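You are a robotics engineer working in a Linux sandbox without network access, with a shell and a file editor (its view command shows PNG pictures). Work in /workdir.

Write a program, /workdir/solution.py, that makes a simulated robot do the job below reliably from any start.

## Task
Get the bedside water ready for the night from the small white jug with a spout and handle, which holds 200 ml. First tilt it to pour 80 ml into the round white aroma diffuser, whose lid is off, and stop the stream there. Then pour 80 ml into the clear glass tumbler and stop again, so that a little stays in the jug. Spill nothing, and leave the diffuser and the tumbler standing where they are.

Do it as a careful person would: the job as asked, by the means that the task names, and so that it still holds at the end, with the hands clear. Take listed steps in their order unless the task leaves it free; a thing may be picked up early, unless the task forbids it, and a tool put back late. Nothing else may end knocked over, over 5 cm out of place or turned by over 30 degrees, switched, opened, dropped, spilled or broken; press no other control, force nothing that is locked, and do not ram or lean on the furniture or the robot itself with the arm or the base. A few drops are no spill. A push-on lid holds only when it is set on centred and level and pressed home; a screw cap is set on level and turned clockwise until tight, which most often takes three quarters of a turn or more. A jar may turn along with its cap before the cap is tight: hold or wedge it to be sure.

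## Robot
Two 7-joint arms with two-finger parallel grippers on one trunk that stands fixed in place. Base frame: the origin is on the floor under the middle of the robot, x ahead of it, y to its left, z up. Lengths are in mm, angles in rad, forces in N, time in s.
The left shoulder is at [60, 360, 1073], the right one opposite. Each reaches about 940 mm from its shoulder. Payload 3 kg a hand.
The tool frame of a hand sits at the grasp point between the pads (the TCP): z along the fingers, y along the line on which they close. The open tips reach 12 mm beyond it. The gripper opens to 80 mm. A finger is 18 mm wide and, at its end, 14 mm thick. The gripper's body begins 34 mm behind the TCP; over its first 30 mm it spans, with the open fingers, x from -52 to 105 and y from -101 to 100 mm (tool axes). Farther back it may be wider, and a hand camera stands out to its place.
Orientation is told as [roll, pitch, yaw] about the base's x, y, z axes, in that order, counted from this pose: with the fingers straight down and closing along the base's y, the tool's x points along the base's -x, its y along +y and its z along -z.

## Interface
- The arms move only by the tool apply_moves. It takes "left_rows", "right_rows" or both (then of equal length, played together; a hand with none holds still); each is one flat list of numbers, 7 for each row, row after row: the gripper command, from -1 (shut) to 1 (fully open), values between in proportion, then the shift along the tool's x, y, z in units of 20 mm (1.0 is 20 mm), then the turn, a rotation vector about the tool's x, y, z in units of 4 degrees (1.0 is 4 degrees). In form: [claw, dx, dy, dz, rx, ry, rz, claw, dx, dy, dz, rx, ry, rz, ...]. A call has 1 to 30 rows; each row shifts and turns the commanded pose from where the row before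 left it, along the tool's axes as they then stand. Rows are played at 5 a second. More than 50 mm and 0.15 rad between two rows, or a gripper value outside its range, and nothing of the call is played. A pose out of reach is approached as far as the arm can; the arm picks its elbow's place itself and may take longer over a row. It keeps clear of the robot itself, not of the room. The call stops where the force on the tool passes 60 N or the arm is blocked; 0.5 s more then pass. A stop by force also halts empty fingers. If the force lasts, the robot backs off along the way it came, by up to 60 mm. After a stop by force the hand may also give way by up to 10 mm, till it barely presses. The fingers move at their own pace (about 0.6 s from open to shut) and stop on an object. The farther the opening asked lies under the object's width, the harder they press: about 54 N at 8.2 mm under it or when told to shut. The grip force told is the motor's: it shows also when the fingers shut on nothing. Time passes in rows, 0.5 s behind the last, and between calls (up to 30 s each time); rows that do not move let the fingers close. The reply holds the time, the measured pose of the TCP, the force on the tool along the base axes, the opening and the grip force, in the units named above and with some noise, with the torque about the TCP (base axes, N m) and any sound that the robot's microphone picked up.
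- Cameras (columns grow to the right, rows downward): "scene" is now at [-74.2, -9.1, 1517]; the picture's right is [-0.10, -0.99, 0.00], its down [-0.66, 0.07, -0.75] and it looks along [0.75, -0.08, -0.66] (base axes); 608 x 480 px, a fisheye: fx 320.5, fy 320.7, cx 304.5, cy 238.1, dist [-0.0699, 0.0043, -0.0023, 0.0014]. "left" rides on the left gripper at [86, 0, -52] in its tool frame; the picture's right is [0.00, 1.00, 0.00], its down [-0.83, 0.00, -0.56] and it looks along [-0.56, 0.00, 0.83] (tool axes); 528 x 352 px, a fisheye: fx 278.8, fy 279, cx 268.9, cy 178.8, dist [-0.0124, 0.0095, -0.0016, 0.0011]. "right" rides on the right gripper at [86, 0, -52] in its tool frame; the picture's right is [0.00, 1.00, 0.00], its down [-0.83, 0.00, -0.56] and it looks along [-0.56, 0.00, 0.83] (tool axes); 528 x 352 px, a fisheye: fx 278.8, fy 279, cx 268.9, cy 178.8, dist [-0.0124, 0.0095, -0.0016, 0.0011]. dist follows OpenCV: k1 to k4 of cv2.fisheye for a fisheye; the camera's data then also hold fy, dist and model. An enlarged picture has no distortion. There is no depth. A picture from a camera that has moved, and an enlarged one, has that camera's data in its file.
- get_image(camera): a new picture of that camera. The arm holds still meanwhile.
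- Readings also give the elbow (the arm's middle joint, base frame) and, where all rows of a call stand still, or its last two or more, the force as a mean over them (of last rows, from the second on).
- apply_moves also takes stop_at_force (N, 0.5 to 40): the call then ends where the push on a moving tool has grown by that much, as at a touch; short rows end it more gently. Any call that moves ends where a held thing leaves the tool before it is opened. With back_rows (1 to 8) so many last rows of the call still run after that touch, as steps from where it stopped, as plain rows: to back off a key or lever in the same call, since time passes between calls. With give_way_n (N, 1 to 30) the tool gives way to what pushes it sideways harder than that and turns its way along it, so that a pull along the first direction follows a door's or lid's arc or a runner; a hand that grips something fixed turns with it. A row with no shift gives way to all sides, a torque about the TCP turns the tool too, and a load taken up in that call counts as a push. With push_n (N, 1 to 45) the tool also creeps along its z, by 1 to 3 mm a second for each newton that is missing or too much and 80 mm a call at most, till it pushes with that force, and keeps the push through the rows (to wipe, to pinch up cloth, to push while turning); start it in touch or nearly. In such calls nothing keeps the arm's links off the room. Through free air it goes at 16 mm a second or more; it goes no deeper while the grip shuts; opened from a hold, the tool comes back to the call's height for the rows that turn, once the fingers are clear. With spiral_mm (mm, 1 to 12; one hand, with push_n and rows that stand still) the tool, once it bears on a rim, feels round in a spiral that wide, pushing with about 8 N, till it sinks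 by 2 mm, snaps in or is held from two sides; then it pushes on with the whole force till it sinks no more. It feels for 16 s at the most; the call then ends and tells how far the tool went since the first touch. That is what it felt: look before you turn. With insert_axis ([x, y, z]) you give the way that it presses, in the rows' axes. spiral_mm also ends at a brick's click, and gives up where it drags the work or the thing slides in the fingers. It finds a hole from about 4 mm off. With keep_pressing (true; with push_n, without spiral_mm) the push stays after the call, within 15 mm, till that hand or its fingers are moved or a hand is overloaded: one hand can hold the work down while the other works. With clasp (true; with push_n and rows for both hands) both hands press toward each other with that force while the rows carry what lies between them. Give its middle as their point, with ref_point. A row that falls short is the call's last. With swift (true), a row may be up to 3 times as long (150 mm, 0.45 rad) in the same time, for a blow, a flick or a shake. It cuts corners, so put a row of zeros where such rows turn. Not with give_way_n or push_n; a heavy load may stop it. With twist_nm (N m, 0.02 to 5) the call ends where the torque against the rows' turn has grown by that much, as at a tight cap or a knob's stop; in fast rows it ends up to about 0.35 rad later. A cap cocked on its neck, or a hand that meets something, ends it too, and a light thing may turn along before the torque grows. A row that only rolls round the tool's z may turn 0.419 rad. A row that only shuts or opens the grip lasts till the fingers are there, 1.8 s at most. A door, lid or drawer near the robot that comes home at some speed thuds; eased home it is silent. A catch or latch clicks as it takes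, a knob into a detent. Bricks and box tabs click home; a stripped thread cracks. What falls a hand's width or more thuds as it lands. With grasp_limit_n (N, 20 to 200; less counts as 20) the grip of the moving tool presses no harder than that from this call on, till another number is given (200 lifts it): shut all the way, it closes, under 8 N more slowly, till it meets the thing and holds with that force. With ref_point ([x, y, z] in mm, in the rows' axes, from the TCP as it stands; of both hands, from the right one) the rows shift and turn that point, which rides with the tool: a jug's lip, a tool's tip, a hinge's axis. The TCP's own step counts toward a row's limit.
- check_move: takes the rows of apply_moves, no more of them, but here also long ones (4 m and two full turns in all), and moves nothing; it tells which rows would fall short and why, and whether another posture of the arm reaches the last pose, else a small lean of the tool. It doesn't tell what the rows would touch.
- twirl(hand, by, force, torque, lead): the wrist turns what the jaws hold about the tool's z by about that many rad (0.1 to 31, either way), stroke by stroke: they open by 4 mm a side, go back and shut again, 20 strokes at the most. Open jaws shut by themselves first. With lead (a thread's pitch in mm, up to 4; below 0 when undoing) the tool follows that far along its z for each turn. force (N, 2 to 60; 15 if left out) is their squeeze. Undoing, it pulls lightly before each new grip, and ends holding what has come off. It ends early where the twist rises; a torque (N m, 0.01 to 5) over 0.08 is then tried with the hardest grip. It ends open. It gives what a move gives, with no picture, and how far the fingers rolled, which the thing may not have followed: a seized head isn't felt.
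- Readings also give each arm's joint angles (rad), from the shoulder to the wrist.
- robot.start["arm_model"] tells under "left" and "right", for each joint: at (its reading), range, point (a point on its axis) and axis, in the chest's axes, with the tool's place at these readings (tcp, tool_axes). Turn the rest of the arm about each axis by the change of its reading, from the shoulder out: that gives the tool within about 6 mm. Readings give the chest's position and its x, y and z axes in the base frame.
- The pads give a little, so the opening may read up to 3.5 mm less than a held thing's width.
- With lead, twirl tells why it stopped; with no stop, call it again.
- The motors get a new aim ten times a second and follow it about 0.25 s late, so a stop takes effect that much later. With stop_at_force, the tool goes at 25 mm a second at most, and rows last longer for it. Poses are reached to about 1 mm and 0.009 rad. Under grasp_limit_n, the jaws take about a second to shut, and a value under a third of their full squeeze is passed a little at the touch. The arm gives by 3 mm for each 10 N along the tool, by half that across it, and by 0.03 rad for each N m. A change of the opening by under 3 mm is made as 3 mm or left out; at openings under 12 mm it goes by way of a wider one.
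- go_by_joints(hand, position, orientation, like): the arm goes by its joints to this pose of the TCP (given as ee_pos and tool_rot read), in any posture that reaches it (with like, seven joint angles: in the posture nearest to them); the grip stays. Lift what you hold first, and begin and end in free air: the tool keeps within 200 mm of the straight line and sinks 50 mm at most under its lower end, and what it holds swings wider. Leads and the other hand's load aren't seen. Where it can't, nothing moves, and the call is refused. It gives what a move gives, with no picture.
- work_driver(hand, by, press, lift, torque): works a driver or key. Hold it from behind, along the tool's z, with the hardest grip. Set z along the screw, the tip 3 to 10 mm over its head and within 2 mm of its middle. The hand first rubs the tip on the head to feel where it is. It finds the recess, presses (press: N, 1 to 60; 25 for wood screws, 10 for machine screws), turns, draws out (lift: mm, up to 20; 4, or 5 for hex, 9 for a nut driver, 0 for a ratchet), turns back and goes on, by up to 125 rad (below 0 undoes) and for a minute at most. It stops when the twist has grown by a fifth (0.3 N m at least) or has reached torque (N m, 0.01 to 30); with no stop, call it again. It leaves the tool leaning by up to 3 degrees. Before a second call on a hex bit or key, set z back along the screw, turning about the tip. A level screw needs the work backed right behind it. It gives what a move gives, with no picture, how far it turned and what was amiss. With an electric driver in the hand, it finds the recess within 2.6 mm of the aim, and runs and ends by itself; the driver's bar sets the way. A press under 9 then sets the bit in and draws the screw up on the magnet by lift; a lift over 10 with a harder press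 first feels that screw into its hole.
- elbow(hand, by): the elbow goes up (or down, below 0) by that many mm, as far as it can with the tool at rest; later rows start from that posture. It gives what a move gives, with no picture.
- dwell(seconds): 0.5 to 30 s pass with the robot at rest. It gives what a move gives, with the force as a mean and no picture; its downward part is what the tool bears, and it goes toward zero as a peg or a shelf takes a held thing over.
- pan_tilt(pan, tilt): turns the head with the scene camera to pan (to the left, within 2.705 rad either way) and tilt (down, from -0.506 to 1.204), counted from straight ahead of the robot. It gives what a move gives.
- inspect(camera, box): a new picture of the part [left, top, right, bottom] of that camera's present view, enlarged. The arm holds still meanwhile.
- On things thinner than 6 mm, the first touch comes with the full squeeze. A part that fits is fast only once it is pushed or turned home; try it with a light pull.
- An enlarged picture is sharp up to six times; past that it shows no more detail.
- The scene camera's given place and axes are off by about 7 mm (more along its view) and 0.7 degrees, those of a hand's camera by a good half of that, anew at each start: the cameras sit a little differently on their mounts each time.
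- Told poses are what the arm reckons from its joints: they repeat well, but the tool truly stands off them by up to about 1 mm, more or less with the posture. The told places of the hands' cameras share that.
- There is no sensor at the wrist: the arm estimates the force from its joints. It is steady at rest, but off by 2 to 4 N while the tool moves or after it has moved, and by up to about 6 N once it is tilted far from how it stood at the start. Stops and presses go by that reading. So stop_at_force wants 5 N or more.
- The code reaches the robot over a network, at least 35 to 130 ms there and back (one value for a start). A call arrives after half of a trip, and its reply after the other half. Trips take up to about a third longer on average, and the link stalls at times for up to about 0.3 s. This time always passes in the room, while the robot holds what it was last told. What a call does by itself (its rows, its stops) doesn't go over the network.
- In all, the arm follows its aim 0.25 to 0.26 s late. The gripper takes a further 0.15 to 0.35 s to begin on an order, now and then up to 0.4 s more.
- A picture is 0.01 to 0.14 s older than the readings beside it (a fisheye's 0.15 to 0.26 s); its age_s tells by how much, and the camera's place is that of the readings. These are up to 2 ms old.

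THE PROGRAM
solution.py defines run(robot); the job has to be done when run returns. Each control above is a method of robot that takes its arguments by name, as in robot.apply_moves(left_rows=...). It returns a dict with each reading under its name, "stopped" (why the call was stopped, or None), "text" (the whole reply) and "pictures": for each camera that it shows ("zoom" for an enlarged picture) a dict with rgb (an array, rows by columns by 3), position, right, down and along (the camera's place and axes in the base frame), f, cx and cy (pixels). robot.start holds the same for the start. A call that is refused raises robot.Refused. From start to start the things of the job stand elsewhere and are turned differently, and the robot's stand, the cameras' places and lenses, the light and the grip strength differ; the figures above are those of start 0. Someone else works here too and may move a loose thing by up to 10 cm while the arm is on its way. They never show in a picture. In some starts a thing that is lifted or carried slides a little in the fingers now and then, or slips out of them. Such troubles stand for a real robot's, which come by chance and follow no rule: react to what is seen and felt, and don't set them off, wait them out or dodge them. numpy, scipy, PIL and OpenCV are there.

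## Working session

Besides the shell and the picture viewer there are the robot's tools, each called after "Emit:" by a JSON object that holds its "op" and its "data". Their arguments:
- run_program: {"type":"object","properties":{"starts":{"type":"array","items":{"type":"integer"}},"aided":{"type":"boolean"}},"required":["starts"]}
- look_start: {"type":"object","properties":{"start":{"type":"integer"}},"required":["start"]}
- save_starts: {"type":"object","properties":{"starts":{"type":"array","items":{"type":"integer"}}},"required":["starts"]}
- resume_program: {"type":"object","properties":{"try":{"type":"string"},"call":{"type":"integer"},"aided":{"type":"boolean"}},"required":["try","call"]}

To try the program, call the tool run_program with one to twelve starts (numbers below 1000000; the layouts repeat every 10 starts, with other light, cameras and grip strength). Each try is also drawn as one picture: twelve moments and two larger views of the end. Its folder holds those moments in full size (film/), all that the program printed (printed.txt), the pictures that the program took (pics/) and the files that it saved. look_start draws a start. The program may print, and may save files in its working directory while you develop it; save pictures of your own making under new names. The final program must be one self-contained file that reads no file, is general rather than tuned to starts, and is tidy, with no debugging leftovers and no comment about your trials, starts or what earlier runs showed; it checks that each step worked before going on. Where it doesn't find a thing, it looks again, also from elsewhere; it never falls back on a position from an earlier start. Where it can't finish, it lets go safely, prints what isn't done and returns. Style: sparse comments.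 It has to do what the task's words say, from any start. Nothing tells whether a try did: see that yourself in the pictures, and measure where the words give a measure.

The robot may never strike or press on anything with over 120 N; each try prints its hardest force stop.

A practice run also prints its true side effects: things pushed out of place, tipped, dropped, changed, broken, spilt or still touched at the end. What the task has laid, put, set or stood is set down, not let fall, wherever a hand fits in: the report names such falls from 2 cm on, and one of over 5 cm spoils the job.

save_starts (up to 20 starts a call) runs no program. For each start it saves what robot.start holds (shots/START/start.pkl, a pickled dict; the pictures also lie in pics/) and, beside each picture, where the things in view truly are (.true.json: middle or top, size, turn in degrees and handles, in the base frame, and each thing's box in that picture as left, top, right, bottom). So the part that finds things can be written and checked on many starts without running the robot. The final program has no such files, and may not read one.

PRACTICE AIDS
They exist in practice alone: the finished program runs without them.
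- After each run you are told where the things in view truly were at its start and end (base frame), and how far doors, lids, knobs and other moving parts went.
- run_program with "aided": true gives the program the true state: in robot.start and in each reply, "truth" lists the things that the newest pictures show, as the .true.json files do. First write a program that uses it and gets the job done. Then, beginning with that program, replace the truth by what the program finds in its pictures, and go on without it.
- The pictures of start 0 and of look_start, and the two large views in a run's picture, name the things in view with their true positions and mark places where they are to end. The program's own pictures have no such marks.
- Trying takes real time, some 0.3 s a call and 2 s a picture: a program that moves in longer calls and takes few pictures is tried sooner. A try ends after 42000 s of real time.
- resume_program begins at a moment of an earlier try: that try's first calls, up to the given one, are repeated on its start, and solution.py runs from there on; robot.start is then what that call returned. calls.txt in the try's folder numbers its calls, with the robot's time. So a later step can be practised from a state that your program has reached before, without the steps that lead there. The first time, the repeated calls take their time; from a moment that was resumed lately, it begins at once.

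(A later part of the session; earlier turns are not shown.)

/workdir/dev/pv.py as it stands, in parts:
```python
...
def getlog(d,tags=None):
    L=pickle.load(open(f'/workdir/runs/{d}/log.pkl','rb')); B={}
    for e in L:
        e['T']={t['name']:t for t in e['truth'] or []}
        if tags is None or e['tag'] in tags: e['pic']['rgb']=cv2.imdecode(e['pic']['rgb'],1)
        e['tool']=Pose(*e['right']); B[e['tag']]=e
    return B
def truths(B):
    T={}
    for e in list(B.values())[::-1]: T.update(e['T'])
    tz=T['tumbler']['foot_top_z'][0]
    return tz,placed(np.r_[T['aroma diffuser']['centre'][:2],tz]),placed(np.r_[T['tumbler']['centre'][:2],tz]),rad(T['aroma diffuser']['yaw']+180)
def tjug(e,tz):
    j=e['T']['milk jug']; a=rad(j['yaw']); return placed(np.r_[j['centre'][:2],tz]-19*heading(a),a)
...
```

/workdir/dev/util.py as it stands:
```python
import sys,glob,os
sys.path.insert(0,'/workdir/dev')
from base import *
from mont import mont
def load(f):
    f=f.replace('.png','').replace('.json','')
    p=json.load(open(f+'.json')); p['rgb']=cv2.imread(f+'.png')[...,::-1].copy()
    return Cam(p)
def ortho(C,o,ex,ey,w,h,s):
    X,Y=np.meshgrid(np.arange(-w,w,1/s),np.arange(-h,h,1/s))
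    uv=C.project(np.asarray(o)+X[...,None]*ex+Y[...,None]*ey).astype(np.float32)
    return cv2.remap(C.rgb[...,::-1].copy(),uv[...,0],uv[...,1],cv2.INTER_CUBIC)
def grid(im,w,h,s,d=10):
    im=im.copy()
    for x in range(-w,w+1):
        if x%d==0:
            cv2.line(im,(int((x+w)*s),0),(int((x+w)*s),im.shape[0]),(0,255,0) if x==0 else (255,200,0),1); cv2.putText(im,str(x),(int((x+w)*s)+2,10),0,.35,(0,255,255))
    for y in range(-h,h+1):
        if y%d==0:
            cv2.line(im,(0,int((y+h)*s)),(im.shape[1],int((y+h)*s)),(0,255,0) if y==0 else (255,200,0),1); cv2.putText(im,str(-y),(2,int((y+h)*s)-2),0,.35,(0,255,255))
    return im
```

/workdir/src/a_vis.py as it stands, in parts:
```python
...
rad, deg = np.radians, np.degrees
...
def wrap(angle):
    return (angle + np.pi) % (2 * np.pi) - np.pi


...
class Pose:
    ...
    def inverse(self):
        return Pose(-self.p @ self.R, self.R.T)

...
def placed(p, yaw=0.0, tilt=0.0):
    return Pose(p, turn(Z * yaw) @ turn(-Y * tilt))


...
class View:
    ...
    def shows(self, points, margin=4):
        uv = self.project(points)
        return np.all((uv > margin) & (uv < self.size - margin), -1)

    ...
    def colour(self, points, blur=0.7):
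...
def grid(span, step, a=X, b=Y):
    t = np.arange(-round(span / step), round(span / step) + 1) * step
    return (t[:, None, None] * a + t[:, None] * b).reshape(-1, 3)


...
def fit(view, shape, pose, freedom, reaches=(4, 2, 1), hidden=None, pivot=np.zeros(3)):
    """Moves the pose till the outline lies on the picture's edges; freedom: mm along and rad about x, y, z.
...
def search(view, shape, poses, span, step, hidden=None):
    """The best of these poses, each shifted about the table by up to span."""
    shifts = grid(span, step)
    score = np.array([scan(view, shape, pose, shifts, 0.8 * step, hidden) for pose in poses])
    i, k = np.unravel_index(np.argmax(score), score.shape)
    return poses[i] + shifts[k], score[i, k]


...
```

```bash
cd /workdir && cat dev/base.py dev/geo.py dev/hdr.py dev/e8a.py dev/e9.py dev/pv.py
```

```text
import json, pickle, time
import numpy as np, cv2
from scipy.spatial.transform import Rotation as Rot

DOWN = np.diag([-1.0, 1.0, -1.0])

def unit(v):
    v = np.asarray(v, float)
    return v / np.linalg.norm(v, axis=-1, keepdims=True)

def tool_matrix(rpy):
    return Rot.from_euler('xyz', rpy).as_matrix() @ DOWN

def tool_rpy(R):
    return Rot.from_matrix(R @ DOWN).as_euler('xyz')

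class Cam:
    def __init__(self, p):
        self.rgb = p.get('rgb')
        self.pos = np.array(p['position'], float)
        A = np.array([p['right'], p['down'], p['along']], float)
        u, _, vt = np.linalg.svd(A)
        self.A = u @ vt
        self.f = np.array([p['f'], p.get('fy', p['f'])], float)
        self.c = np.array([p['cx'], p['cy']], float)
        self.k = np.array(p['dist'], float) if p.get('model') == 'fisheye' else None

    def project(self, P):
        q = (np.asarray(P, float) - self.pos) @ self.A.T
        if self.k is None:
            return q[..., :2] / q[..., 2:] * self.f + self.c
        r = np.hypot(q[..., 0], q[..., 1]) + 1e-9
        t = np.arctan2(r, q[..., 2])
        d = t * (1 + sum(k * t ** (2 * i + 2) for i, k in enumerate(self.k)))
        return q[..., :2] * (d / r)[..., None] * self.f + self.c

    def ray(self, uv):
        m = (np.asarray(uv, float) - self.c) / self.f
        if self.k is None:
            return unit(np.concatenate([m, np.ones_like(m[..., :1])], -1)) @ self.A
        d = np.linalg.norm(m, axis=-1) + 1e-9
        t = d.copy()
        for _ in range(8):
            t = d / (1 + sum(k * t ** (2 * i + 2) for i, k in enumerate(self.k)))
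        return np.concatenate([m * (np.sin(t) / d)[..., None], np.cos(t)[..., None]], -1) @ self.A

    def hit(self, uv, z):
        d = self.ray(uv)
        return self.pos + d * ((z - self.pos[2]) / d[..., 2])[..., None]

def rot(axis, angle):
    return Rot.from_rotvec(unit(axis) * angle).as_matrix()

def pose_of(r, hand):
    return np.array(r[hand + '_ee_pos'], float), tool_matrix(r[hand + '_tool_rot'])

CAM_AT = np.array([86.0, 0.0, -52.0])
CAM_ALONG = unit([-0.5621, 0.0, 0.8271])

def rows_to(p0, R0, p1, R1, claw, step=30.0, turn=0.12):
    rv = Rot.from_matrix(R0.T @ R1).as_rotvec()
    n = int(max(1, np.ceil(np.linalg.norm(p1 - p0) / step), np.ceil(np.linalg.norm(rv) / turn)))
    out = []
    for i in range(n):
        R = R0 @ Rot.from_rotvec(rv * i / n).as_matrix()
        out.append([claw, *(R.T @ (p1 - p0) / n / 20), *(rv / n / np.radians(4))])
    return out

class H:
    def __init__(self, robot, hand):
        self.robot, self.hand, self.claw = robot, hand, 1.0
        self.r = robot.start
        self.p, self.R = pose_of(self.r, hand)
    def play(self, rows, **kw):
        for i in range(0, len(rows), 30):
            self.r = self.robot.apply_moves(**{self.hand + '_rows': [float(x) for r in rows[i:i+30] for x in r]}, **kw)
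            if self.r['stopped']:
                print('STOP', self.r['stopped']); break
        self.p, self.R = pose_of(self.r, self.hand)
        return self.r
    def go(self, p, R=None, step=30., turn=0.12, **kw):
        R = self.R if R is None else R
        p = np.array(p, float)
        r = self.play(rows_to(self.p, self.R, p, R, self.claw, step, turn), **kw)
        print(self.hand, 't', r['clock'], 'err', np.round(self.p - p, 1), np.round(Rot.from_matrix(self.R @ R.T).as_rotvec(), 3), 'q', r[self.hand + '_joint angles'], 'F', r[self.hand+'_force'], 'gap', r[self.hand+'_finger_gap'])
        return r

def zoom_at(robot, cam, C, P, half):
    u, v = C.project(P)
    w, h = (608, 480) if cam == 'scene' else (528, 352)
    u = np.clip(u, half, w - half); v = np.clip(v, half, h - half)
    return robot.inspect(camera=cam, box=[int(u - half), int(v - half), int(u + half), int(v + half)])

def look_pose(target, az, el, dist):
    """tool pose whose camera, seen from the target, lies at azimuth az, elevation el; camera on the upper side."""
    d = -np.array([np.cos(az) * np.cos(el), np.sin(az) * np.cos(el), np.sin(el)])
    y = unit(np.cross(d, [0, 0, 1.0]))
    Cw = np.stack([y, np.cross(d, y), d], 1)
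    Ct = np.stack([[0, 1.0, 0], np.cross(CAM_ALONG, [0, 1.0, 0]), CAM_ALONG], 1)
    R = Cw @ Ct.T
    return np.asarray(target) - d * dist - R @ CAM_AT, R

class Chain:
    def __init__(self, start, hand):
        m = start['arm_model'][hand]
        self.at, self.range = np.array(m['at']), np.array(m['range'])
        o = np.array(start['chest position'])
        self.point, self.axis = np.array(m['point']) + o, unit(m['axis'])
        self.tcp, self.R = np.array(m['tcp']) + o, np.array(m['tool_axes']).T
    def fk(self, q):
        M = Rot.from_rotvec(self.axis * (q - self.at)[:, None]).as_matrix()
        R, t, P, A = np.eye(3), np.zeros(3), [], []
        for i in range(7):
            P.append(R @ self.point[i] + t); A.append(R @ self.axis[i])
            t = t + R @ (self.point[i] - M[i] @ self.point[i]); R = R @ M[i]
        return R @ self.tcp + t, R @ self.R, np.array(P), np.array(A)
    def ik(self, p, R, q, n=30, pull=0.0):
        q = np.array(q, float)
        for _ in range(n):
            p0, R0, P, A = self.fk(q)
            e = np.r_[(p - p0) / 300, Rot.from_matrix(R @ R0.T).as_rotvec()]
            J = np.vstack([np.cross(A, p0 - P).T / 300, A.T])
            Ji = J.T @ np.linalg.inv(J @ J.T + 1e-4 * np.eye(6))
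            lo, hi = q - self.range[:, 0], self.range[:, 1] - q
            g = np.clip(0.5 - lo, 0, None) - np.clip(0.5 - hi, 0, None)
            g[2] -= pull * q[2]
            dq = Ji @ e + (np.eye(7) - Ji @ J) @ g * 0.5
            q = np.clip(q + dq * min(1, 0.3 / (np.abs(dq).max() + 1e-9)), self.range[:, 0], self.range[:, 1])
        p0, R0, P, A = self.fk(q)
        return q, np.linalg.norm(p - p0) + 300 * np.linalg.norm(Rot.from_matrix(R @ R0.T).as_rotvec())

Z = np.array([0, 0, 1.0])
LIP = np.array([-37.0, 0, 100])
def jug_R(psi, th):
    return rot(Z, psi) @ rot([0, 1, 0], -th)
def grasp_in_jug(lean, z=80.):
    return np.array([0, 0, z]), rot([0, 1, 0], lean) @ np.diag([1.0, -1, -1])

def grasp2(kind, lean):
    """camera on the spout's side, tool leaning toward the handle"""
    R = rot([0, 1, 0], lean) @ DOWN
    if kind == 'neck':
        return np.array([0, 0, 86.]) - 3 * R[:, 2], R
    return np.array([66., 0, 77]), R

def grasp3(kind, lean, side):
    """side=+1: camera on the handle's side, -1: on the spout's side"""
    R = rot([0, 1, 0], lean) @ np.diag([side, -side, -1.0])
    if kind == 'neck':
        return (np.array([0, 0, 86.]) - 3 * R[:, 2] if lean > 0.3 else np.array([0, 0, 80.])), R
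    return np.array([66., 0, 77]), R

def via(Hd, poses, step=25., turn=0.1, **kw):
    rows = []; p, R = Hd.p, Hd.R
    for p1, R1 in poses:
        rows += rows_to(p, R, np.array(p1, float), R1, Hd.claw, step, turn); p, R = np.array(p1, float), R1
    r = Hd.play(rows, **kw)
    e, a = np.linalg.norm(Hd.p - p), np.linalg.norm(Rot.from_matrix(Hd.R @ R.T).as_rotvec())
    open('moves.txt', 'a').write(str((Hd.hand, r['clock'], np.round(Hd.p - p, 1), round(a, 3), r[Hd.hand + '_joint angles'], r[Hd.hand+'_force'], r[Hd.hand+'_finger_gap'])) + '\n')
    if e > 2.5 or a > .02: print('ERR', r['clock'], round(e, 1), round(a, 3), r[Hd.hand + '_joint angles'])
    return r
def grip(Hd, c, n=3, **kw):
    Hd.claw = c
    r = Hd.play([[c, 0, 0, 0, 0, 0, 0]] * n, **kw)
    print('grip', r[Hd.hand + '_finger_gap'], r[Hd.hand + '_grip_force'])
def tr(r, name='milk jug'):
    for t in r.get('truth', []):
        if t['name'] == name: return t

FRONT = np.array([(-37.5,100),(-35,93),(-32,86),(-31,78),(-34.5,60),(-37.5,42),(-36.5,25),(-33,12),(-28,0)],float)
def lip_height(th, prof, back, clear=9.):
    """prof: vessel outline (radius, z below top); lip is `back` short of the centre"""
    t=np.linspace(0,len(FRONT)-1,60); F=np.stack([np.interp(t,np.arange(len(FRONT)),FRONT[:,k]) for k in (0,1)],1)-[-37,100]
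    x=-F[:,0]*np.cos(th)+F[:,1]*np.sin(th)-back; z=F[:,0]*np.sin(th)+F[:,1]*np.cos(th)
    prof=np.array(prof,float)
    t=np.linspace(0,len(prof)-1,40); V=np.stack([np.interp(t,np.arange(len(prof)),prof[:,k]) for k in (0,1)],1)
    dx=x[:,None]+V[None,:,0]
    ok=np.abs(dx)<clear
    need=V[None,:,1]-z[:,None]+np.sqrt(np.clip(clear**2-dx**2,0,None))
    return max(12.,need[ok].max() if ok.any() else 0)
DIFF=[(39,0),(52,-15),(61,-32),(64,-50),(60,-70)]
TUMB=[(39,0),(37,-40),(34,-92)]
def pour_pose(m,psi,th,prof,back,gp,gR):
    Rj=jug_R(psi,th); lip=m+back*np.array([np.cos(psi),np.sin(psi),0])+[0,0,lip_height(th,prof,back)]
    return lip+Rj@(gp-LIP),Rj@gR

def eye_pose(target, az, el, d, flip=False):
    dv=-np.array([np.cos(az)*np.cos(el),np.sin(az)*np.cos(el),np.sin(el)])
    R=rot([0,0,1],az-np.pi)@rot([0,1,0],-(np.radians(55.8)-el))@DOWN
    return np.asarray(target)-dv*d-R@CAM_AT, R

def hook(phi=-30., p=(68., 3., 52.)):
    f = np.radians(phi); x = np.array([-np.sin(f), 0, np.cos(f)]); z = np.array([0, -1.0, 0])
    return np.array(p), np.stack([x, np.cross(z, x), z], 1)
PROFILE = np.array([(27.5, 0), (33, 12), (36.5, 25), (37.5, 40), (34.5, 60), (30, 78), (30.3, 86), (31.5, 100)], float)
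def _jug_points():
    z = np.linspace(0, 100, 26); r = np.interp(z, PROFILE[:, 1], PROFILE[:, 0]) + np.clip(z - 82, 0, None) / 3
    return np.vstack([np.stack([-r, 0 * z, z], 1), [(x, 0, 0) for x in np.linspace(-27, 27, 8)]])
JUG_PTS = _jug_points()
HAND_PTS = np.array([(x, y, z) for x in (-32, 0, 32) for y in np.linspace(-100, 100, 11) for z in (-34, -55, -80)] + [(-55, y, z) for y in (-20, 20) for z in (-34, -70)], float)
def lip_rise(th, prof, back, G, clear=11.):
    P = (np.vstack([JUG_PTS, G[0] + HAND_PTS @ G[1].T]) - LIP) @ jug_R(0, th).T
    r = np.hypot(P[:, 0] + back, P[:, 1]); prof = np.array([(0, 0)] + list(prof), float)
    t = np.linspace(0, len(prof) - 1, 50); V = np.stack([np.interp(t, np.arange(len(prof)), prof[:, k]) for k in (0, 1)], 1)
    d = r[:, None] - V[:, 0]
    need = np.where(np.abs(d) < clear, V[:, 1] - P[:, 2:] + np.sqrt(np.clip(clear ** 2 - d ** 2, 0, None)), 0)
    return need.max()
def pour_at(m, psi, th, prof, back, G, extra=0.):
    Rj = jug_R(psi, th); lip = m + back * np.array([np.cos(psi), np.sin(psi), 0]) + [0, 0, lip_rise(th, prof, back, G) + extra]
    return lip + Rj @ (G[0] - LIP), Rj @ G[1]
def ease(n):
    s = np.arange(1, n + 1) / n
    return s * s * (3 - 2 * s)
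LOG=[]
def run(robot):
    try: main(X(robot))
    finally: pickle.dump(LOG,open('log.pkl','wb'))
class X:
    def __init__(s,robot,park=True):
        s.robot=robot; s.R=H(robot,'right'); s.L=H(robot,'left'); s.T={}
    def park(s):
        for h,p in((s.L,[430,190,1090]),(s.R,[460,-300,1060])):
            via(h,[(np.r_[h.p[:2],970],DOWN),(p,DOWN)],step=45)
        s.robot.pan_tilt(pan=-0.1,tilt=0.95)
        s.frame()
    def frame(s):
        s.HC=s.snap('park','scene'); T=s.T
        s.ty=np.radians(T['aroma diffuser']['yaw']+180); s.tz=T['tumbler']['foot_top_z'][0]
        s.u=np.array([np.cos(s.ty),np.sin(s.ty),0]); s.v=np.cross(Z,s.u); s.O=np.r_[T['aroma diffuser']['centre'][:2],s.tz]+97*s.u+229*s.v
    def W(s,a,b,c): return s.O+a*s.u+b*s.v+c*Z
    def tool(s,a): return jug_R(s.ty+np.radians(a),0)@np.diag([1.,-1,-1])
    def top(s,n): return np.r_[s.T[n]['centre'][:2],s.T[n]['foot_top_z'][1]]
    def keep(s,tag,r,key,store=True):
        p=dict(r['pictures'][key])
        for t in r.get('truth',[]): s.T[t['name']]=t
        if store:
            p['rgb']=cv2.imencode('.png',p['rgb'])[1]
            LOG.append(dict(tag=tag,pic=p,truth=r.get('truth'),right=(s.R.p,s.R.R),left=(s.L.p,s.L.R),clock=s.R.r['clock'],gap=s.R.r['right_finger_gap']))
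        return Cam(r['pictures'][key])
    def snap(s,tag,cam,store=True): return s.keep(tag+':'+cam,s.robot.get_image(camera=cam),cam,store)
    def zoom(s,tag,cam,C,P,half): return s.keep(tag+':'+cam+':zoom',zoom_at(s.robot,cam,C,P,half),'zoom')
    def jug(s):
        j=s.T['milk jug']; ja=np.radians(j['yaw'])
        return np.r_[np.array(j['centre'][:2])-20*np.array([np.cos(ja),np.sin(ja)]),s.tz],ja
    def sample(s,tag):
        s.snap(tag,'right',False); j=s.T['milk jug']
        print(tag,s.R.r['clock'],'tilt',j['tilt'],'c',np.round(s.R.R.T@(j['centre']-s.R.p)),'gap',s.R.r['right_finger_gap'])
        if s.R.r['right_finger_gap']<3: raise SystemExit
def neck_carry(x,a,ca,b,cb):
    Rh=x.R; tool=x.tool; u=x.u
    via(Rh,[(a+[0,0,86],tool(ca))],step=15)
    grip(Rh,-1,4); x.snap('neck','right')
    if (b-a)@u<0: via(Rh,[(a+[0,0,93],tool(ca)),(b+[0,0,93],tool(ca))]+[(b+[0,0,93],tool(k)) for k in np.linspace(ca,cb,4)[1:]],step=8,turn=.13)
    else: via(Rh,[(a+[0,0,93],tool(k)) for k in np.linspace(ca,cb,4)]+[(b+[0,0,93],tool(cb))],step=8,turn=.13)
    x.snap('neck2','right')
    via(Rh,[(b+[0,0,86],tool(cb))],step=4)
    grip(Rh,1,3)
    via(Rh,[(b+[0,0,125],tool(cb)),(b-30*u+[0,0,190],tool(cb))],step=30)
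def to_hook(x):
    x.park(); Rh=x.R; W=x.W; tool=x.tool; u=x.u; HC=x.HC
    x.zoom('table','scene',HC,[520,-50,540],110)
    x.zoom('front','scene',HC,W(-190,-20,50),50)
    x.zoom('diff','scene',HC,W(-130,-230,70),50)
    via(Rh,[(W(-220,-250,400),tool(180)),(W(-200,-240,260),tool(180))],step=40)
    C=x.snap('B','right'); x.zoom('B','right',C,W(-160,-230,60),90)
    via(Rh,[(W(-260,-70,230),tool(180))],step=40)
    C=x.snap('A','right'); ax,ja=x.jug(); x.zoom('A','right',C,ax+[0,0,70],70)
    for _ in range(3):
        ax,ja=x.jug(); ha=(np.degrees(ja-x.ty)+90)%360-90
        ca=ha+180 if ha<90 else ha
        via(Rh,[(ax-30*u+[0,0,175],tool(ca)),(ax+[0,0,125],tool(ca))],step=30)
        x.snap('D','right')
        if np.linalg.norm(x.jug()[0]-ax)<4: break
        print('MOVED',x.jug()[0]-ax)
    st=W(-245,-100,0); cb=ca+135-ha
    neck_carry(x,ax,ca,st,cb)
    x.snap('E','right')
    via(Rh,[(st-30*u+[0,0,230],tool(a)) for a in np.linspace(cb,135,4)[1:]],turn=.145)
    x.snap('E2','right')
    ax,ja=x.jug(); gp,gR=hook(); Rj=jug_R(ja,0); p=ax+Rj@gp; R=Rj@gR
    Rh.claw=-0.35
    via(Rh,[(p-R[:,2]*70+[0,0,150],R)],turn=.14)
    via(Rh,[(p-R[:,2]*70,R)])
    x.snap('F','right')
    via(Rh,[(p-R[:,2]*25,R)]); x.snap('F2','right')
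    via(Rh,[(p,R)],step=8)
    x.snap('G0','right')
    grip(Rh,-1,4)
    return ax,ja,p,R
def main(x):
    ax,ja,p,R=to_hook(x); Rh=x.R; v=x.v; u=x.u; W=x.W; rad=np.radians; robot=x.robot
    G=list(hook()); dy=x.T['aroma diffuser']['centre'][1]
    calib=any(abs(dy-k)<1.1 for k in(-213,-86,11))
    def glide(fn,n): return via(Rh,[fn(s) for s in ease(n)],step=49,turn=.149)
    def at(lip,psi,th):
        Rj=jug_R(psi,th); return lip+Rj@(G[0]-LIP),Rj@G[1]
    def state(pose=None):
        p,R=pose or (Rh.p,Rh.R); Rj=R@G[1].T; psi=np.arctan2(-Rj[0,1],Rj[1,1])%(2*np.pi)
        return p-Rj@(G[0]-LIP),psi,np.arctan2(Rj[2,0],Rj[2,2])
    def carry(pose,n,bow=np.zeros(3)):
        a,b=state(),state(pose)
        glide(lambda s:at(a[0]+(b[0]-a[0])*s+bow*4*s*(1-s),a[1]+(b[1]-a[1])*s,a[2]+(b[2]-a[2])*s),n)
    def regrip(tag):
        x.snap(tag,'right'); j=x.T['milk jug']; lip,psi,th=state()
        d=rad(j['tilt'])-th
        if abs(d)>rad(.7):
            Rj=jug_R(psi,th+d); o=np.array(j['centre'])-Rj@[20,0,50]; y=G[0][1]
            G[0]=Rj.T@(Rh.p-o); G[1]=Rj.T@Rh.R
        print(tag,Rh.r['clock'],'d',round(np.degrees(d),1),np.round(G[0]),Rh.r['right_finger_gap'])
    def note(tag):
        open('pour.txt','a').write(f"{tag} t {Rh.r['clock']} th {np.degrees(state()[2]):.2f} true {x.T['milk jug']['tilt']} gap {Rh.r['right_finger_gap']}\n")
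    x.snap('G1','right')
    glide(lambda s:(p+[0,0,105*s],R),8); x.snap('G2','right')
    m=x.top('aroma diffuser'); psi=x.ty+rad(148)
    PP=lambda th:pour_at(m,psi,rad(th),DIFF,14,G)
    look=lambda tag:(x.zoom(tag,'scene',x.HC,m-40*u+20*v-[0,0,20],50),note(tag))
    def tilt(b,n):
        a=np.degrees(state()[2]); glide(lambda s:PP(a+(b-a)*s),n)
    carry(PP(20),8); regrip('P20'); look('P20')
    tilt(54,9); look('P54a'); time.sleep(.3); look('P54b'); time.sleep(.3); look('P54c'); x.snap('P54','right')
    for th in (range(57,97,3) if calib else (57,59,61)):
        tilt(th,2); time.sleep(.3); look(f'P{th}a'); time.sleep(.5); look(f'P{th}b')
        if not calib or th%9==0: x.snap(f'P{th}','right')
    tilt(25,12 if calib else 7); look('Pend'); regrip('Pend')
    if not calib:
        m=x.top('tumbler'); psi=x.ty+rad(180)
        PP=lambda th:pour_at(m,psi,rad(th),TUMB,14,G)
        look=lambda tag:(x.zoom(tag,'scene',x.HC,m-20*u-[0,0,20],50),note(tag))
        carry(PP(40),11,-45*u+[0,0,10]); regrip('T40'); look('T40')
        tilt(72,11); look('T72a'); time.sleep(.5); look('T72b'); x.snap('T72','right')
        tilt(80,4); look('T80a'); time.sleep(.8); look('T80b'); x.snap('T80','right')
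        tilt(25,10); look('Tend'); regrip('Tend')
    else: carry(at(W(-190,-160,200),psi,rad(20)),5)
    Rj=jug_R(ja,0); down=lambda h:(ax+[0,0,h]+Rj@G[0],Rj@G[1])
    carry(down(75),9); x.snap('S75','right')
    glide(lambda s:down(75-70*s),6); x.sample('S5'); x.snap('S5','right')
    glide(lambda s:down(5-6*s),3); print('F',Rh.r['right_force'])
    C=x.snap('S0','right'); x.zoom('S0','right',C,x.top('tumbler')-[0,0,55],66)
    grip(Rh,-0.35,3); x.snap('S1','right')
    p,R=Rh.p,Rh.R
    via(Rh,[(p-R[:,2]*70,R)],step=14); x.snap('S2','right')
    via(Rh,[(p-R[:,2]*100+[0,0,200],R)],step=40)
    x.zoom('end','scene',x.HC,W(-190,-20,50),50)
    x.zoom('end2','scene',x.HC,W(-130,-230,70),50)
import sys,pickle,os
sys.path.insert(0,'/workdir/src'); sys.path.insert(0,'/workdir/dev')
import a_vis as V
from a_vis import *
from mont import mont
np.set_printoptions(precision=2,suppress=True,linewidth=200)
def getlog(d,tags=None):
    L=pickle.load(open(f'/workdir/runs/{d}/log.pkl','rb')); B={}
    for e in L:
        e['T']={t['name']:t for t in e['truth'] or []}
        if tags is None or e['tag'] in tags: e['pic']['rgb']=cv2.imdecode(e['pic']['rgb'],1)
        e['tool']=Pose(*e['right']); B[e['tag']]=e
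    return B
def truths(B):
    T={}
    for e in list(B.values())[::-1]: T.update(e['T'])
    tz=T['tumbler']['foot_top_z'][0]
    return tz,placed(np.r_[T['aroma diffuser']['centre'][:2],tz]),placed(np.r_[T['tumbler']['centre'][:2],tz]),rad(T['aroma diffuser']['yaw']+180)
def tjug(e,tz):
    j=e['T']['milk jug']; a=rad(j['yaw']); return placed(np.r_[j['centre'][:2],tz]-19*heading(a),a)
def draw(view,items,size=520,hidden=None,pad=15):
    O=[outline(s,p,view,hidden) for s,p in items]
    uv=view.project(np.vstack([o[0] for o in O])); c=(uv.min(0)+uv.max(0))/2; h=(uv.max(0)-uv.min(0)).max()/2+pad; k=size/2/h
    M=np.array([[k,0,size/2-k*c[0]],[0,k,size/2-k*c[1]]])
    im=cv2.warpAffine(np.clip(view.raw[...,::-1]*215,0,255).astype(np.uint8),M,(size,size),flags=cv2.INTER_CUBIC)
    for o in O:
        P,m,kd=o[:3]
        for a,b,q in zip(view.project(P),view.project(P+2*m),kd):
            a=(M@np.r_[a,1]*16).astype(int); b=(M@np.r_[b,1]*16).astype(int)
            cv2.line(im,tuple(a),tuple(b),{1:(0,0,255),-1:(255,0,0),0:(0,200,0),2:(255,0,255)}[q],1,cv2.LINE_AA,4)
    return im
```

```bash
cd /workdir && cat dev/mont.py dev/log.py dev/fake.py; cat > dev/q1.py <<'E'
from pv import *
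ims=[];ims2=[]
for s in range(20,30):
    B=getlog(f'014_start{s}',['park:scene','table:scene:zoom'])
    ims.append(cv2.resize(B['table:scene:zoom']['pic']['rgb'][...,::-1],(400,400),interpolation=cv2.INTER_AREA))
    ims2.append(B['park:scene']['pic']['rgb'][...,::-1])
    tz,D,G,ty=truths(B); print(s,tz,D.p,G.p,round(deg(ty),1),tjug(B['park:scene'],tz).p,round(deg(tjug(B['park:scene'],tz).yaw)))
cv2.imwrite('/workdir/pics/q1.png',np.vstack([np.hstack(ims[:5]),np.hstack(ims[5:])]))
cv2.imwrite('/workdir/pics/q1b.png',np.vstack([np.hstack(ims2[:2]),np.hstack(ims2[5:7])]))
E
cd dev && OMP_NUM_THREADS=1 python q1.py
```

```text
import cv2,glob,numpy as np,sys
def mont(files,out,cols=3,size=608,label=True):
    ims=[]
    for x in files:
        im=cv2.imread(x) if isinstance(x,str) else x
        s=size/max(im.shape[:2]); im=cv2.resize(im,None,fx=s,fy=s,interpolation=cv2.INTER_AREA if s<1 else cv2.INTER_CUBIC)
        if label and isinstance(x,str): cv2.putText(im,x.split('/')[-1][:-4],(3,14),0,0.5,(0,255,255),1)
        ims.append(im)
    h=max(i.shape[0] for i in ims); w=max(i.shape[1] for i in ims)
    rows=(len(ims)+cols-1)//cols
    M=np.zeros((rows*h,cols*w,3),np.uint8)
    for k,i in enumerate(ims): M[k//cols*h:k//cols*h+i.shape[0],k%cols*w:k%cols*w+i.shape[1]]=i
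    cv2.imwrite(out,M)
if __name__=='__main__':
    mont(sys.argv[4:],sys.argv[1],int(sys.argv[2]),int(sys.argv[3]))
from util import *
np.set_printoptions(precision=2,suppress=True,linewidth=200)
def getlog(d):
    L=pickle.load(open(f'/workdir/runs/{d}/log.pkl','rb'))
    for e in L:
        e['pic']['rgb']=cv2.imdecode(e['pic']['rgb'],1); e['cam']=Cam(e['pic']); e['T']={t['name']:t for t in e['truth'] or []}
    return L
def bytag(L): return {e['tag']:e for e in L}
def bgr(e): return e['pic']['rgb'][...,::-1].copy()
def frame(L):
    T={}
    for e in L[::-1]: T.update(e['T'])
    ty=np.radians(T['aroma diffuser']['yaw']+180); tz=T['tumbler']['foot_top_z'][0]
    u=np.array([np.cos(ty),np.sin(ty),0]); v=np.cross(Z,u); O=np.r_[T['aroma diffuser']['centre'][:2],tz]+97*u+229*v
    return O,u,v,T
def gridded(C,o,ex,ey,x0,x1,y0,y1,s,d=20):
    X,Y=np.meshgrid(np.arange(x0,x1,1/s),np.arange(y1,y0,-1/s))
    uv=C.project(np.asarray(o)+X[...,None]*ex+Y[...,None]*ey).astype(np.float32)
    im=cv2.remap(C.rgb[...,::-1].copy(),uv[...,0],uv[...,1],cv2.INTER_CUBIC); g=im.copy()
    for x in range(int(np.ceil(x0/d)*d),x1,d):
        P=int(round((x-x0)*s)); cv2.line(g,(P,0),(P,g.shape[0]),(255,200,0),1); cv2.putText(g,str(x),(P+1,10),0,.33,(0,255,255))
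    for y in range(int(np.ceil(y0/d)*d),y1,d):
        P=int(round((y1-y)*s)); cv2.line(g,(0,P),(g.shape[1],P),(255,200,0),1); cv2.putText(g,str(y),(1,P-2),0,.33,(0,255,255))
    return cv2.addWeighted(im,.55,g,.45,0)
"""Kinematic stand-in for the robot: replays logged pictures, to catch errors in the code."""
import sys,importlib.util
from log import *
class Fake:
    Refused=RuntimeError
    def __init__(s,d):
        s.L=getlog(d); s.T=frame(s.L)[3]
        s.start=pickle.load(open(f'/workdir/shots/{int(d.split("start")[1])%10}/start.pkl','rb')); s.r=dict(s.start); s.r['stopped']=None
    def apply_moves(s,**kw):
        for h in('left','right'):
            if h+'_rows' in kw:
                rows=np.array(kw[h+'_rows']).reshape(-1,7); assert 1<=len(rows)<=30
                p,R=pose_of(s.r,h)
                for r in rows:
                    assert np.linalg.norm(r[1:4])*20<50 and np.linalg.norm(r[4:])*np.radians(4)<.15
                    p=p+R@r[1:4]*20; R=R@Rot.from_rotvec(r[4:]*np.radians(4)).as_matrix()
                s.r=dict(s.r,clock=round(s.r['clock']+len(rows)*.2+.6,1)); s.r[h+'_ee_pos']=list(p); s.r[h+'_tool_rot']=list(tool_rpy(R))
        return s.r
    def pan_tilt(s,**k): return s.r
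    def get_image(s,camera): return dict(pictures={camera:s.L[0]['pic']},truth=list(s.T.values()))
    def inspect(s,camera,box): return dict(pictures={'zoom':s.L[1]['pic']},truth=list(s.T.values()))
if __name__=='__main__':
    os.makedirs('/tmp/f',exist_ok=True); os.chdir('/tmp/f'); sys.path.insert(0,'/workdir'); import solution
    solution.run(Fake(sys.argv[1]))
20 500.0 [ 634. -213.  500.] [390. -72. 500.] 40.0 [ 444.45 -170.21  500.  ] 40
21 500.0 [619. -37. 500.] [317.  66. 500.] 46.0 [441.67  26.2  500.  ] -136
22 504.0 [614. -64. 504.] [346.  59. 504.] 41.0 [422.66 -26.47 504.  ] 41
23 499.0 [654. -86. 499.] [402.  70. 499.] 41.0 [462.66 -48.47 499.  ] 41
24 501.0 [638. -62. 501.] [347.  34. 501.] 46.0 [462.9  -22.44 501.  ] -125
25 492.0 [ 642. -158.  492.] [421.   2. 492.] 40.0 [462.79 -92.71 492.  ] -121
26 503.0 [662. -66. 503.] [419.  58. 503.] 44.0 [468.33 -39.2  503.  ] 44
27 492.0 [ 663. -160.  492.] [438.  -8. 492.] 45.0 [ 469.56 -134.44  492.  ] 45
28 492.0 [653.  11. 492.] [384. 110. 492.] 52.0 [458.3   13.03 492.  ] 52
29 501.0 [641. -53. 501.] [356.  23. 501.] 50.0 [446.79 -43.55 501.  ] 50
```

View /workdir/pics/q1.png

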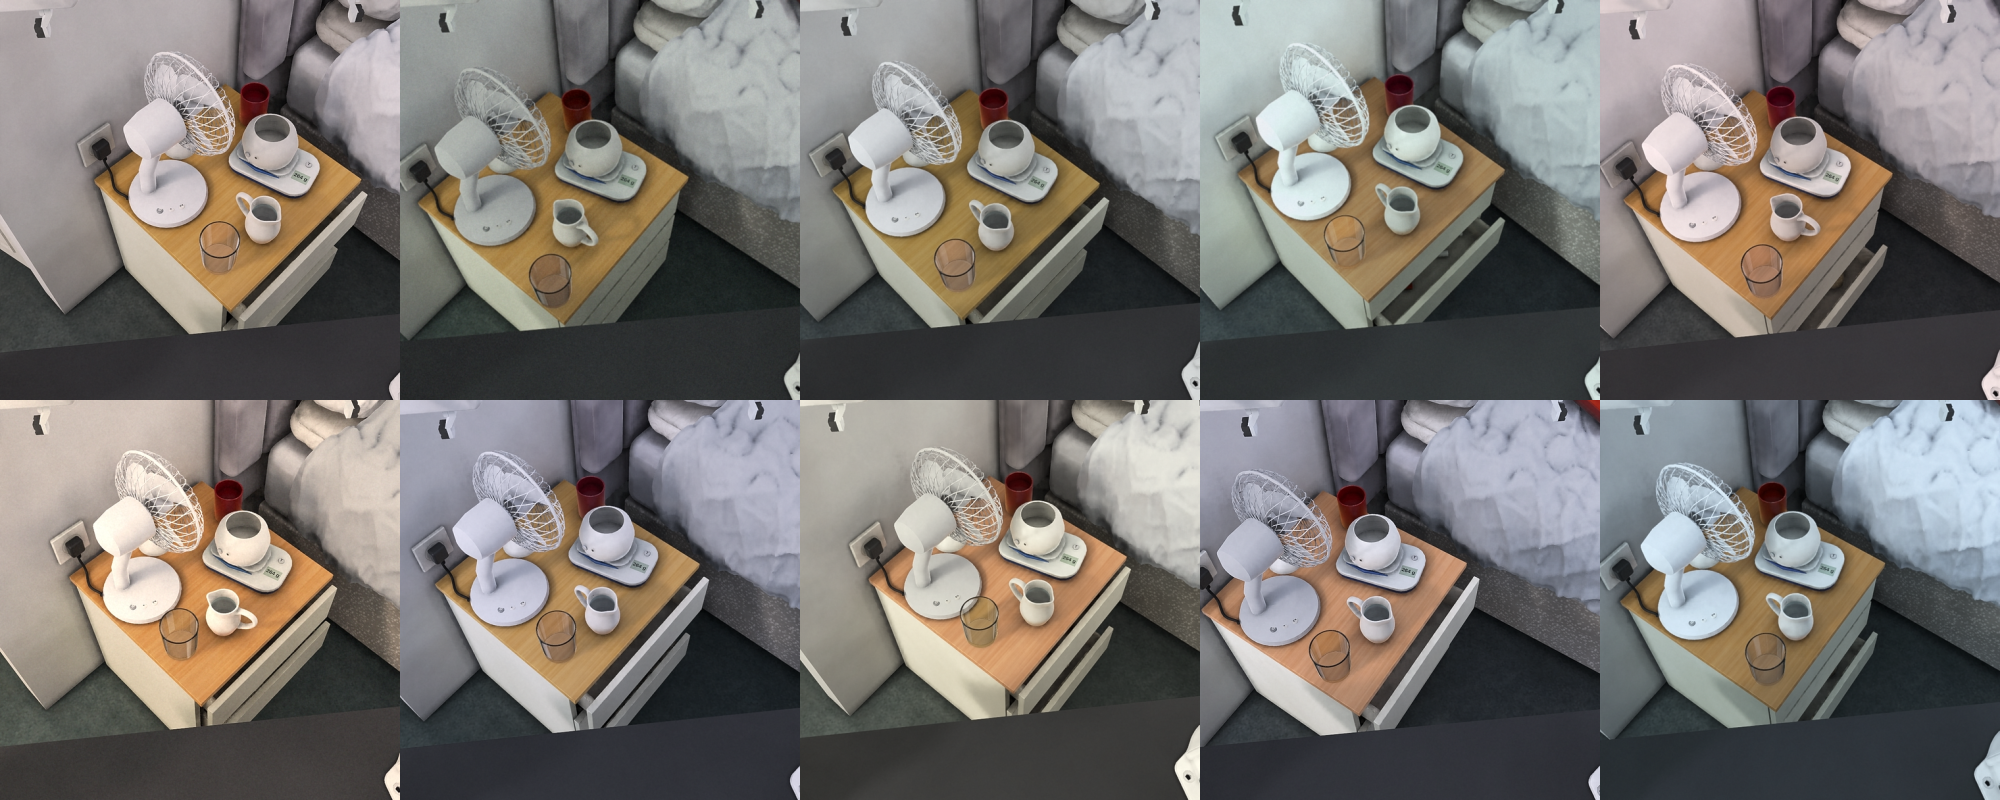

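View /workdir/pics/q1b.png

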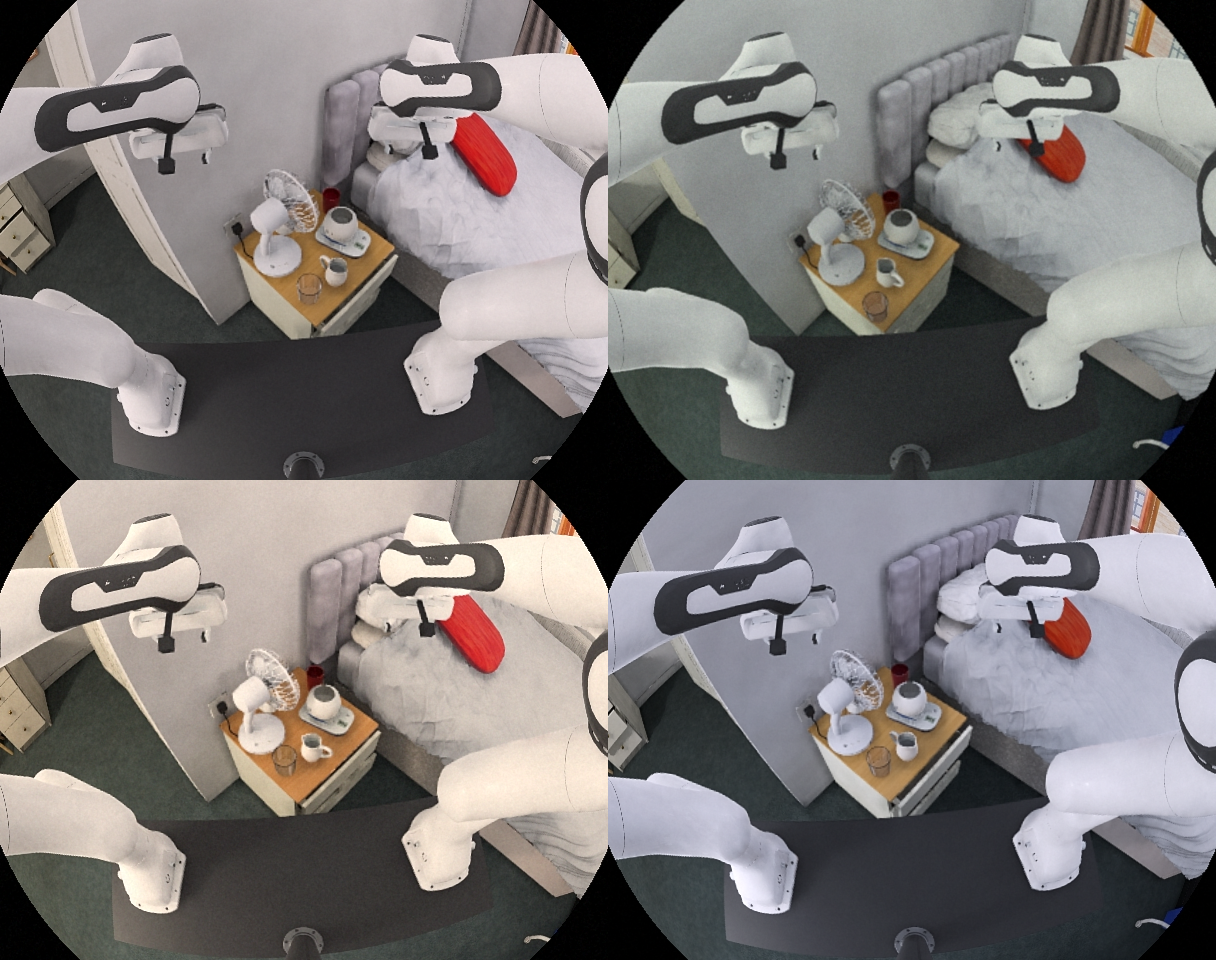

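```bash
cd /workdir/dev && cat > q2.py <<'E'
from pv import *
def find_table(view, height):
    places = np.array([500, 0, height]) + grid(700, 4)
    tint = np.log(view.colour(places) / np.percentile(view.raw[::6, ::6], 85, (0, 1)) + 0.02)
    red, yellow = -np.diff(tint).T
    wood = ((0.08 < red) & (red < 0.65) & (yellow > 0.15) & (tint[:,1]>-1.3) & view.shows(places)).reshape(351, 351)
    wood = cv2.morphologyEx(wood.astype(np.uint8), cv2.MORPH_OPEN, np.ones((3, 3)))
    labels = cv2.connectedComponents(cv2.dilate(wood, np.ones((13, 13))))[1].ravel() * wood.ravel()
    if not labels.any(): return None
    top = labels == np.argmax(np.bincount(labels)[1:]) + 1
    middle, size, angle = cv2.minAreaRect(places[top, :2].astype(np.float32))
    return placed([*middle, height], rad(angle)), np.array(size), top.reshape(351,351)*155+wood*100
ims=[]
for s in range(20,30):
    B=getlog(f'014_start{s}',['park:scene','table:scene:zoom'])
    tz,D,G,ty=truths(B); J=tjug(B['park:scene'],tz); F=placed(D.p,ty)*Pose([97,229,0])
    for tag in ['park:scene','table:scene:zoom']:
        v=View(B[tag]['pic']); t=time.time(); T,size,m=find_table(v,500); ims.append(m.astype(np.uint8)[::-1,::-1])
        print(s,F.inverse()(T.p),round(deg(wrap(4*(T.yaw-ty))/4),1),size,round(time.time()-t,2))
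    for name,shape,true,step in (('D',diffuser_shape,D,6),('G',tumbler_shape,G,4),('J',jug_shape,J,5)):
        t=time.time()
        yaws=rad(np.arange(0,360,30)) if name=='J' else [0]
        P,sc=search(v,shape,[placed(T.p,a) for a in yaws],270,step)
        P2,sc2=search(v,shape,[placed(P.p,a) for a in (rad(np.arange(0,360,10)) if name=='J' else [0])],18,2)
        P3,q=fit(v,shape,P2,[5,5,0,0,0,.2*(name=='J')])
        print('    ',name,P.p-true.p,round(sc,2),P3.p-true.p,round(deg(wrap(P3.yaw-true.yaw))),round(sc2,2),round(q,2),round(time.time()-t,2))
cv2.imwrite('/workdir/pics/q2.png',np.vstack([np.hstack(ims[i:i+5]) for i in range(0,20,5)]))
E
OMP_NUM_THREADS=1 python q2.py
```

```text
Traceback (most recent call last):
  File "/workdir/dev/q2.py", line 18, in <module>
    v=View(B[tag]['pic']); t=time.time(); T,size,m=find_table(v,500); ims.append(m.astype(np.uint8)[::-1,::-1])
                                                   ~~~~~~~~~~^^^^^^^
  File "/workdir/dev/q2.py", line 4, in find_table
    tint = np.log(view.colour(places) / np.percentile(view.raw[::6, ::6], 85, (0, 1)) + 0.02)
                  ~~~~~~~~~~~^^^^^^^^
  File "/workdir/src/a_vis.py", line 110, in colour
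    parts = [cv2.remap(self.blurred[blur], uv[i:i + 30000], None, cv2.INTER_LINEAR,
             ~~~~~~~~~^^^^^^^^^^^^^^^^^^^^^^^^^^^^^^^^^^^^^^^^^^^^^^^^^^^^^^^^^^^^^
cv2.error: OpenCV(4.12.0) /io/opencv/modules/imgproc/src/imgwarp.cpp:1713: error: (-215:Assertion failed) dst.cols < SHRT_MAX && dst.rows < SHRT_MAX && src.cols < SHRT_MAX && src.rows < SHRT_MAX in function 'remap'
```

View /workdir/pics/q2.png

```text
The path /workdir/pics/q2.png does not exist. Please provide a valid path.
```

```bash
cd /workdir/dev && sed -i 's/tint = np.log(view.colour(places) \//tint = np.log(view.colour(places.reshape(351,351,3)).reshape(-1,3) \//' q2.py && OMP_NUM_THREADS=1 python q2.py
```

```text
20 [ -73.31 -117.37    0.  ] -0.6 [459.85 460.24] 0.03
20 [ -75.8  -115.63    0.  ] -0.6 [450.31 450.62] 0.02
     D [-14.63  -1.52   0.  ] 0.7 [-10.32  -0.15   0.  ] 0 0.76 0.94 0.24
     G [-12.63   3.48   0.  ] 0.53 [-11.13   1.34   0.  ] 0 0.7 0.87 0.42
     J [-12.08   2.69   0.  ] 0.62 [-10.29   1.15   0.  ] 0 0.74 0.91 2.58
21 [ -63.02 -131.09    0.  ] -0.1 [458.33 453.77] 0.02
21 [ -66.88 -128.89    0.  ] -0.2 [450.21 449.55] 0.02
     D [ 2.91 -4.8   0.  ] 0.73 [ 5.54 -2.74  0.  ] 0 0.75 0.93 0.21
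     G [6.91 0.2  0.  ] 0.53 [5.62 0.49 0.  ] 0 0.67 0.9 0.39
     J [ 6.24 -1.99  0.  ] 0.65 [ 6.05 -1.26  0.  ] -1 0.7 0.9 2.38
22 [ -65.61 -135.12   -4.  ] -0.1 [461.86 448.57] 0.02
22 [ -65.71 -133.76   -4.  ] -0.3 [449.   443.82] 0.02
     D [ 3.13 -3.59 -4.  ] 0.71 [ 7.84 -4.52 -4.  ] 0 0.76 0.96 0.15
     G [ 9.13 -2.59 -4.  ] 0.62 [ 9.13 -2.51 -4.  ] 0 0.69 0.96 0.36
     J [12.47 -0.12 -4.  ] 0.68 [10.01 -1.93 -4.  ] 0 0.74 0.9 2.55
23 [ -56.79 -128.49    1.  ] -0.7 [458.53 457.32] 0.02
23 [ -61.21 -125.65    1.  ] -0.8 [454.98 455.21] 0.02
     D [ 7.21 -0.52  1.  ] 0.75 [8.32 1.04 1.  ] 0 0.75 0.84 0.15
     G [7.21 5.48 1.  ] 0.48 [5.76 6.93 1.  ] 0 0.59 0.96 0.42
     J [5.55 3.95 1.  ] 0.65 [7.16 4.94 1.  ] 0 0.7 0.88 2.53
24 [ -60.05 -114.27   -1.  ] -0.1 [455.54 456.08] 0.02
24 [ -63.7  -109.57   -1.  ] 0.2 [450.16 447.76] 0.02
     D [-8.78 10.92 -1.  ] 0.7 [-4.91 12.68 -1.  ] 0 0.75 0.93 0.15
     G [-7.78 10.92 -1.  ] 0.62 [-6.35 11.42 -1.  ] 0 0.68 0.9 0.35
     J [-7.68 12.35 -1.  ] 0.72 [-5.27 11.3  -1.  ] 0 0.64 0.95 2.46
25 [ -66.5  -119.53    8.  ] -0.6 [456.6  455.11] 0.02
25 [ -68.2  -117.45    8.  ] -0.2 [448.64 448.13] 0.02
     D [-7.64  7.97  8.  ] 0.74 [-4.13  5.11  8.  ] 0 0.79 0.98 0.15
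     G [-4.64  3.97  8.  ] 0.64 [-4.35  4.28  8.  ] 0 0.72 0.97 0.39
     J [-5.43  3.68  8.  ] 0.76 [-3.84  3.91  8.  ] 0 0.79 0.97 2.29
26 [ -74.03 -129.66   -3.  ] 0.2 [456.01 458.  ] 0.02
26 [ -76.49 -125.38   -3.  ] 0.6 [450.41 447.16] 0.02
     D [-3.23 -7.21 -3.  ] 0.75 [-1.18 -5.08 -3.  ] 0 0.81 0.94 0.17
     G [-2.23 -3.21 -3.  ] 0.54 [-2.87 -5.23 -3.  ] 0 0.72 0.94 0.36
     J [ 1.44 -3.01 -3.  ] 0.67 [-0.7  -4.36 -3.  ] 0 0.65 0.91 2.36
27 [ -51.04 -120.81    8.  ] 0.0 [446.89 455.38] 0.02
27 [ -52.46 -119.65    8.  ] 0.4 [441.34 444.67] 0.02
     D [ 8.17 12.82  8.  ] 0.67 [ 8.13 15.71  8.  ] 0 0.78 0.98 0.14
     G [ 7.17 12.82  8.  ] 0.58 [ 9.02 11.79  8.  ] 0 0.68 0.92 0.33
     J [12.6  13.25  8.  ] 0.63 [11.05 14.21  8.  ] 0 0.62 0.96 2.37
28 [ -74.89 -125.61    8.  ] -0.9 [452.52 450.73] 0.02
28 [ -75.78 -120.66    8.  ] -0.5 [445.13 444.16] 0.02
     D [-12.31  -6.58   8.  ] 0.74 [-8.38 -3.84  8.  ] 0 0.8 0.98 0.23
     G [-7.31 -3.58  8.  ] 0.68 [-6.33 -4.37  8.  ] 0 0.73 0.91 0.36
     J [-2.61 -3.61  8.  ] 0.64 [-6.33 -2.25  8.  ] -1 0.75 0.94 2.28
29 [ -45.24 -122.34   -1.  ] -0.2 [453.33 450.05] 0.02
29 [ -47.94 -122.21   -1.  ] -0.2 [449.34 446.05] 0.02
     D [ 9.73 16.23 -1.  ] 0.69 [ 9.97 14.43 -1.  ] 0 0.77 0.95 0.15
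     G [10.73 14.23 -1.  ] 0.52 [10.13 13.47 -1.  ] 0 0.58 0.91 0.38
     J [13.94 11.78 -1.  ] 0.64 [10.51 14.59 -1.  ] 0 0.75 0.95 2.27
```

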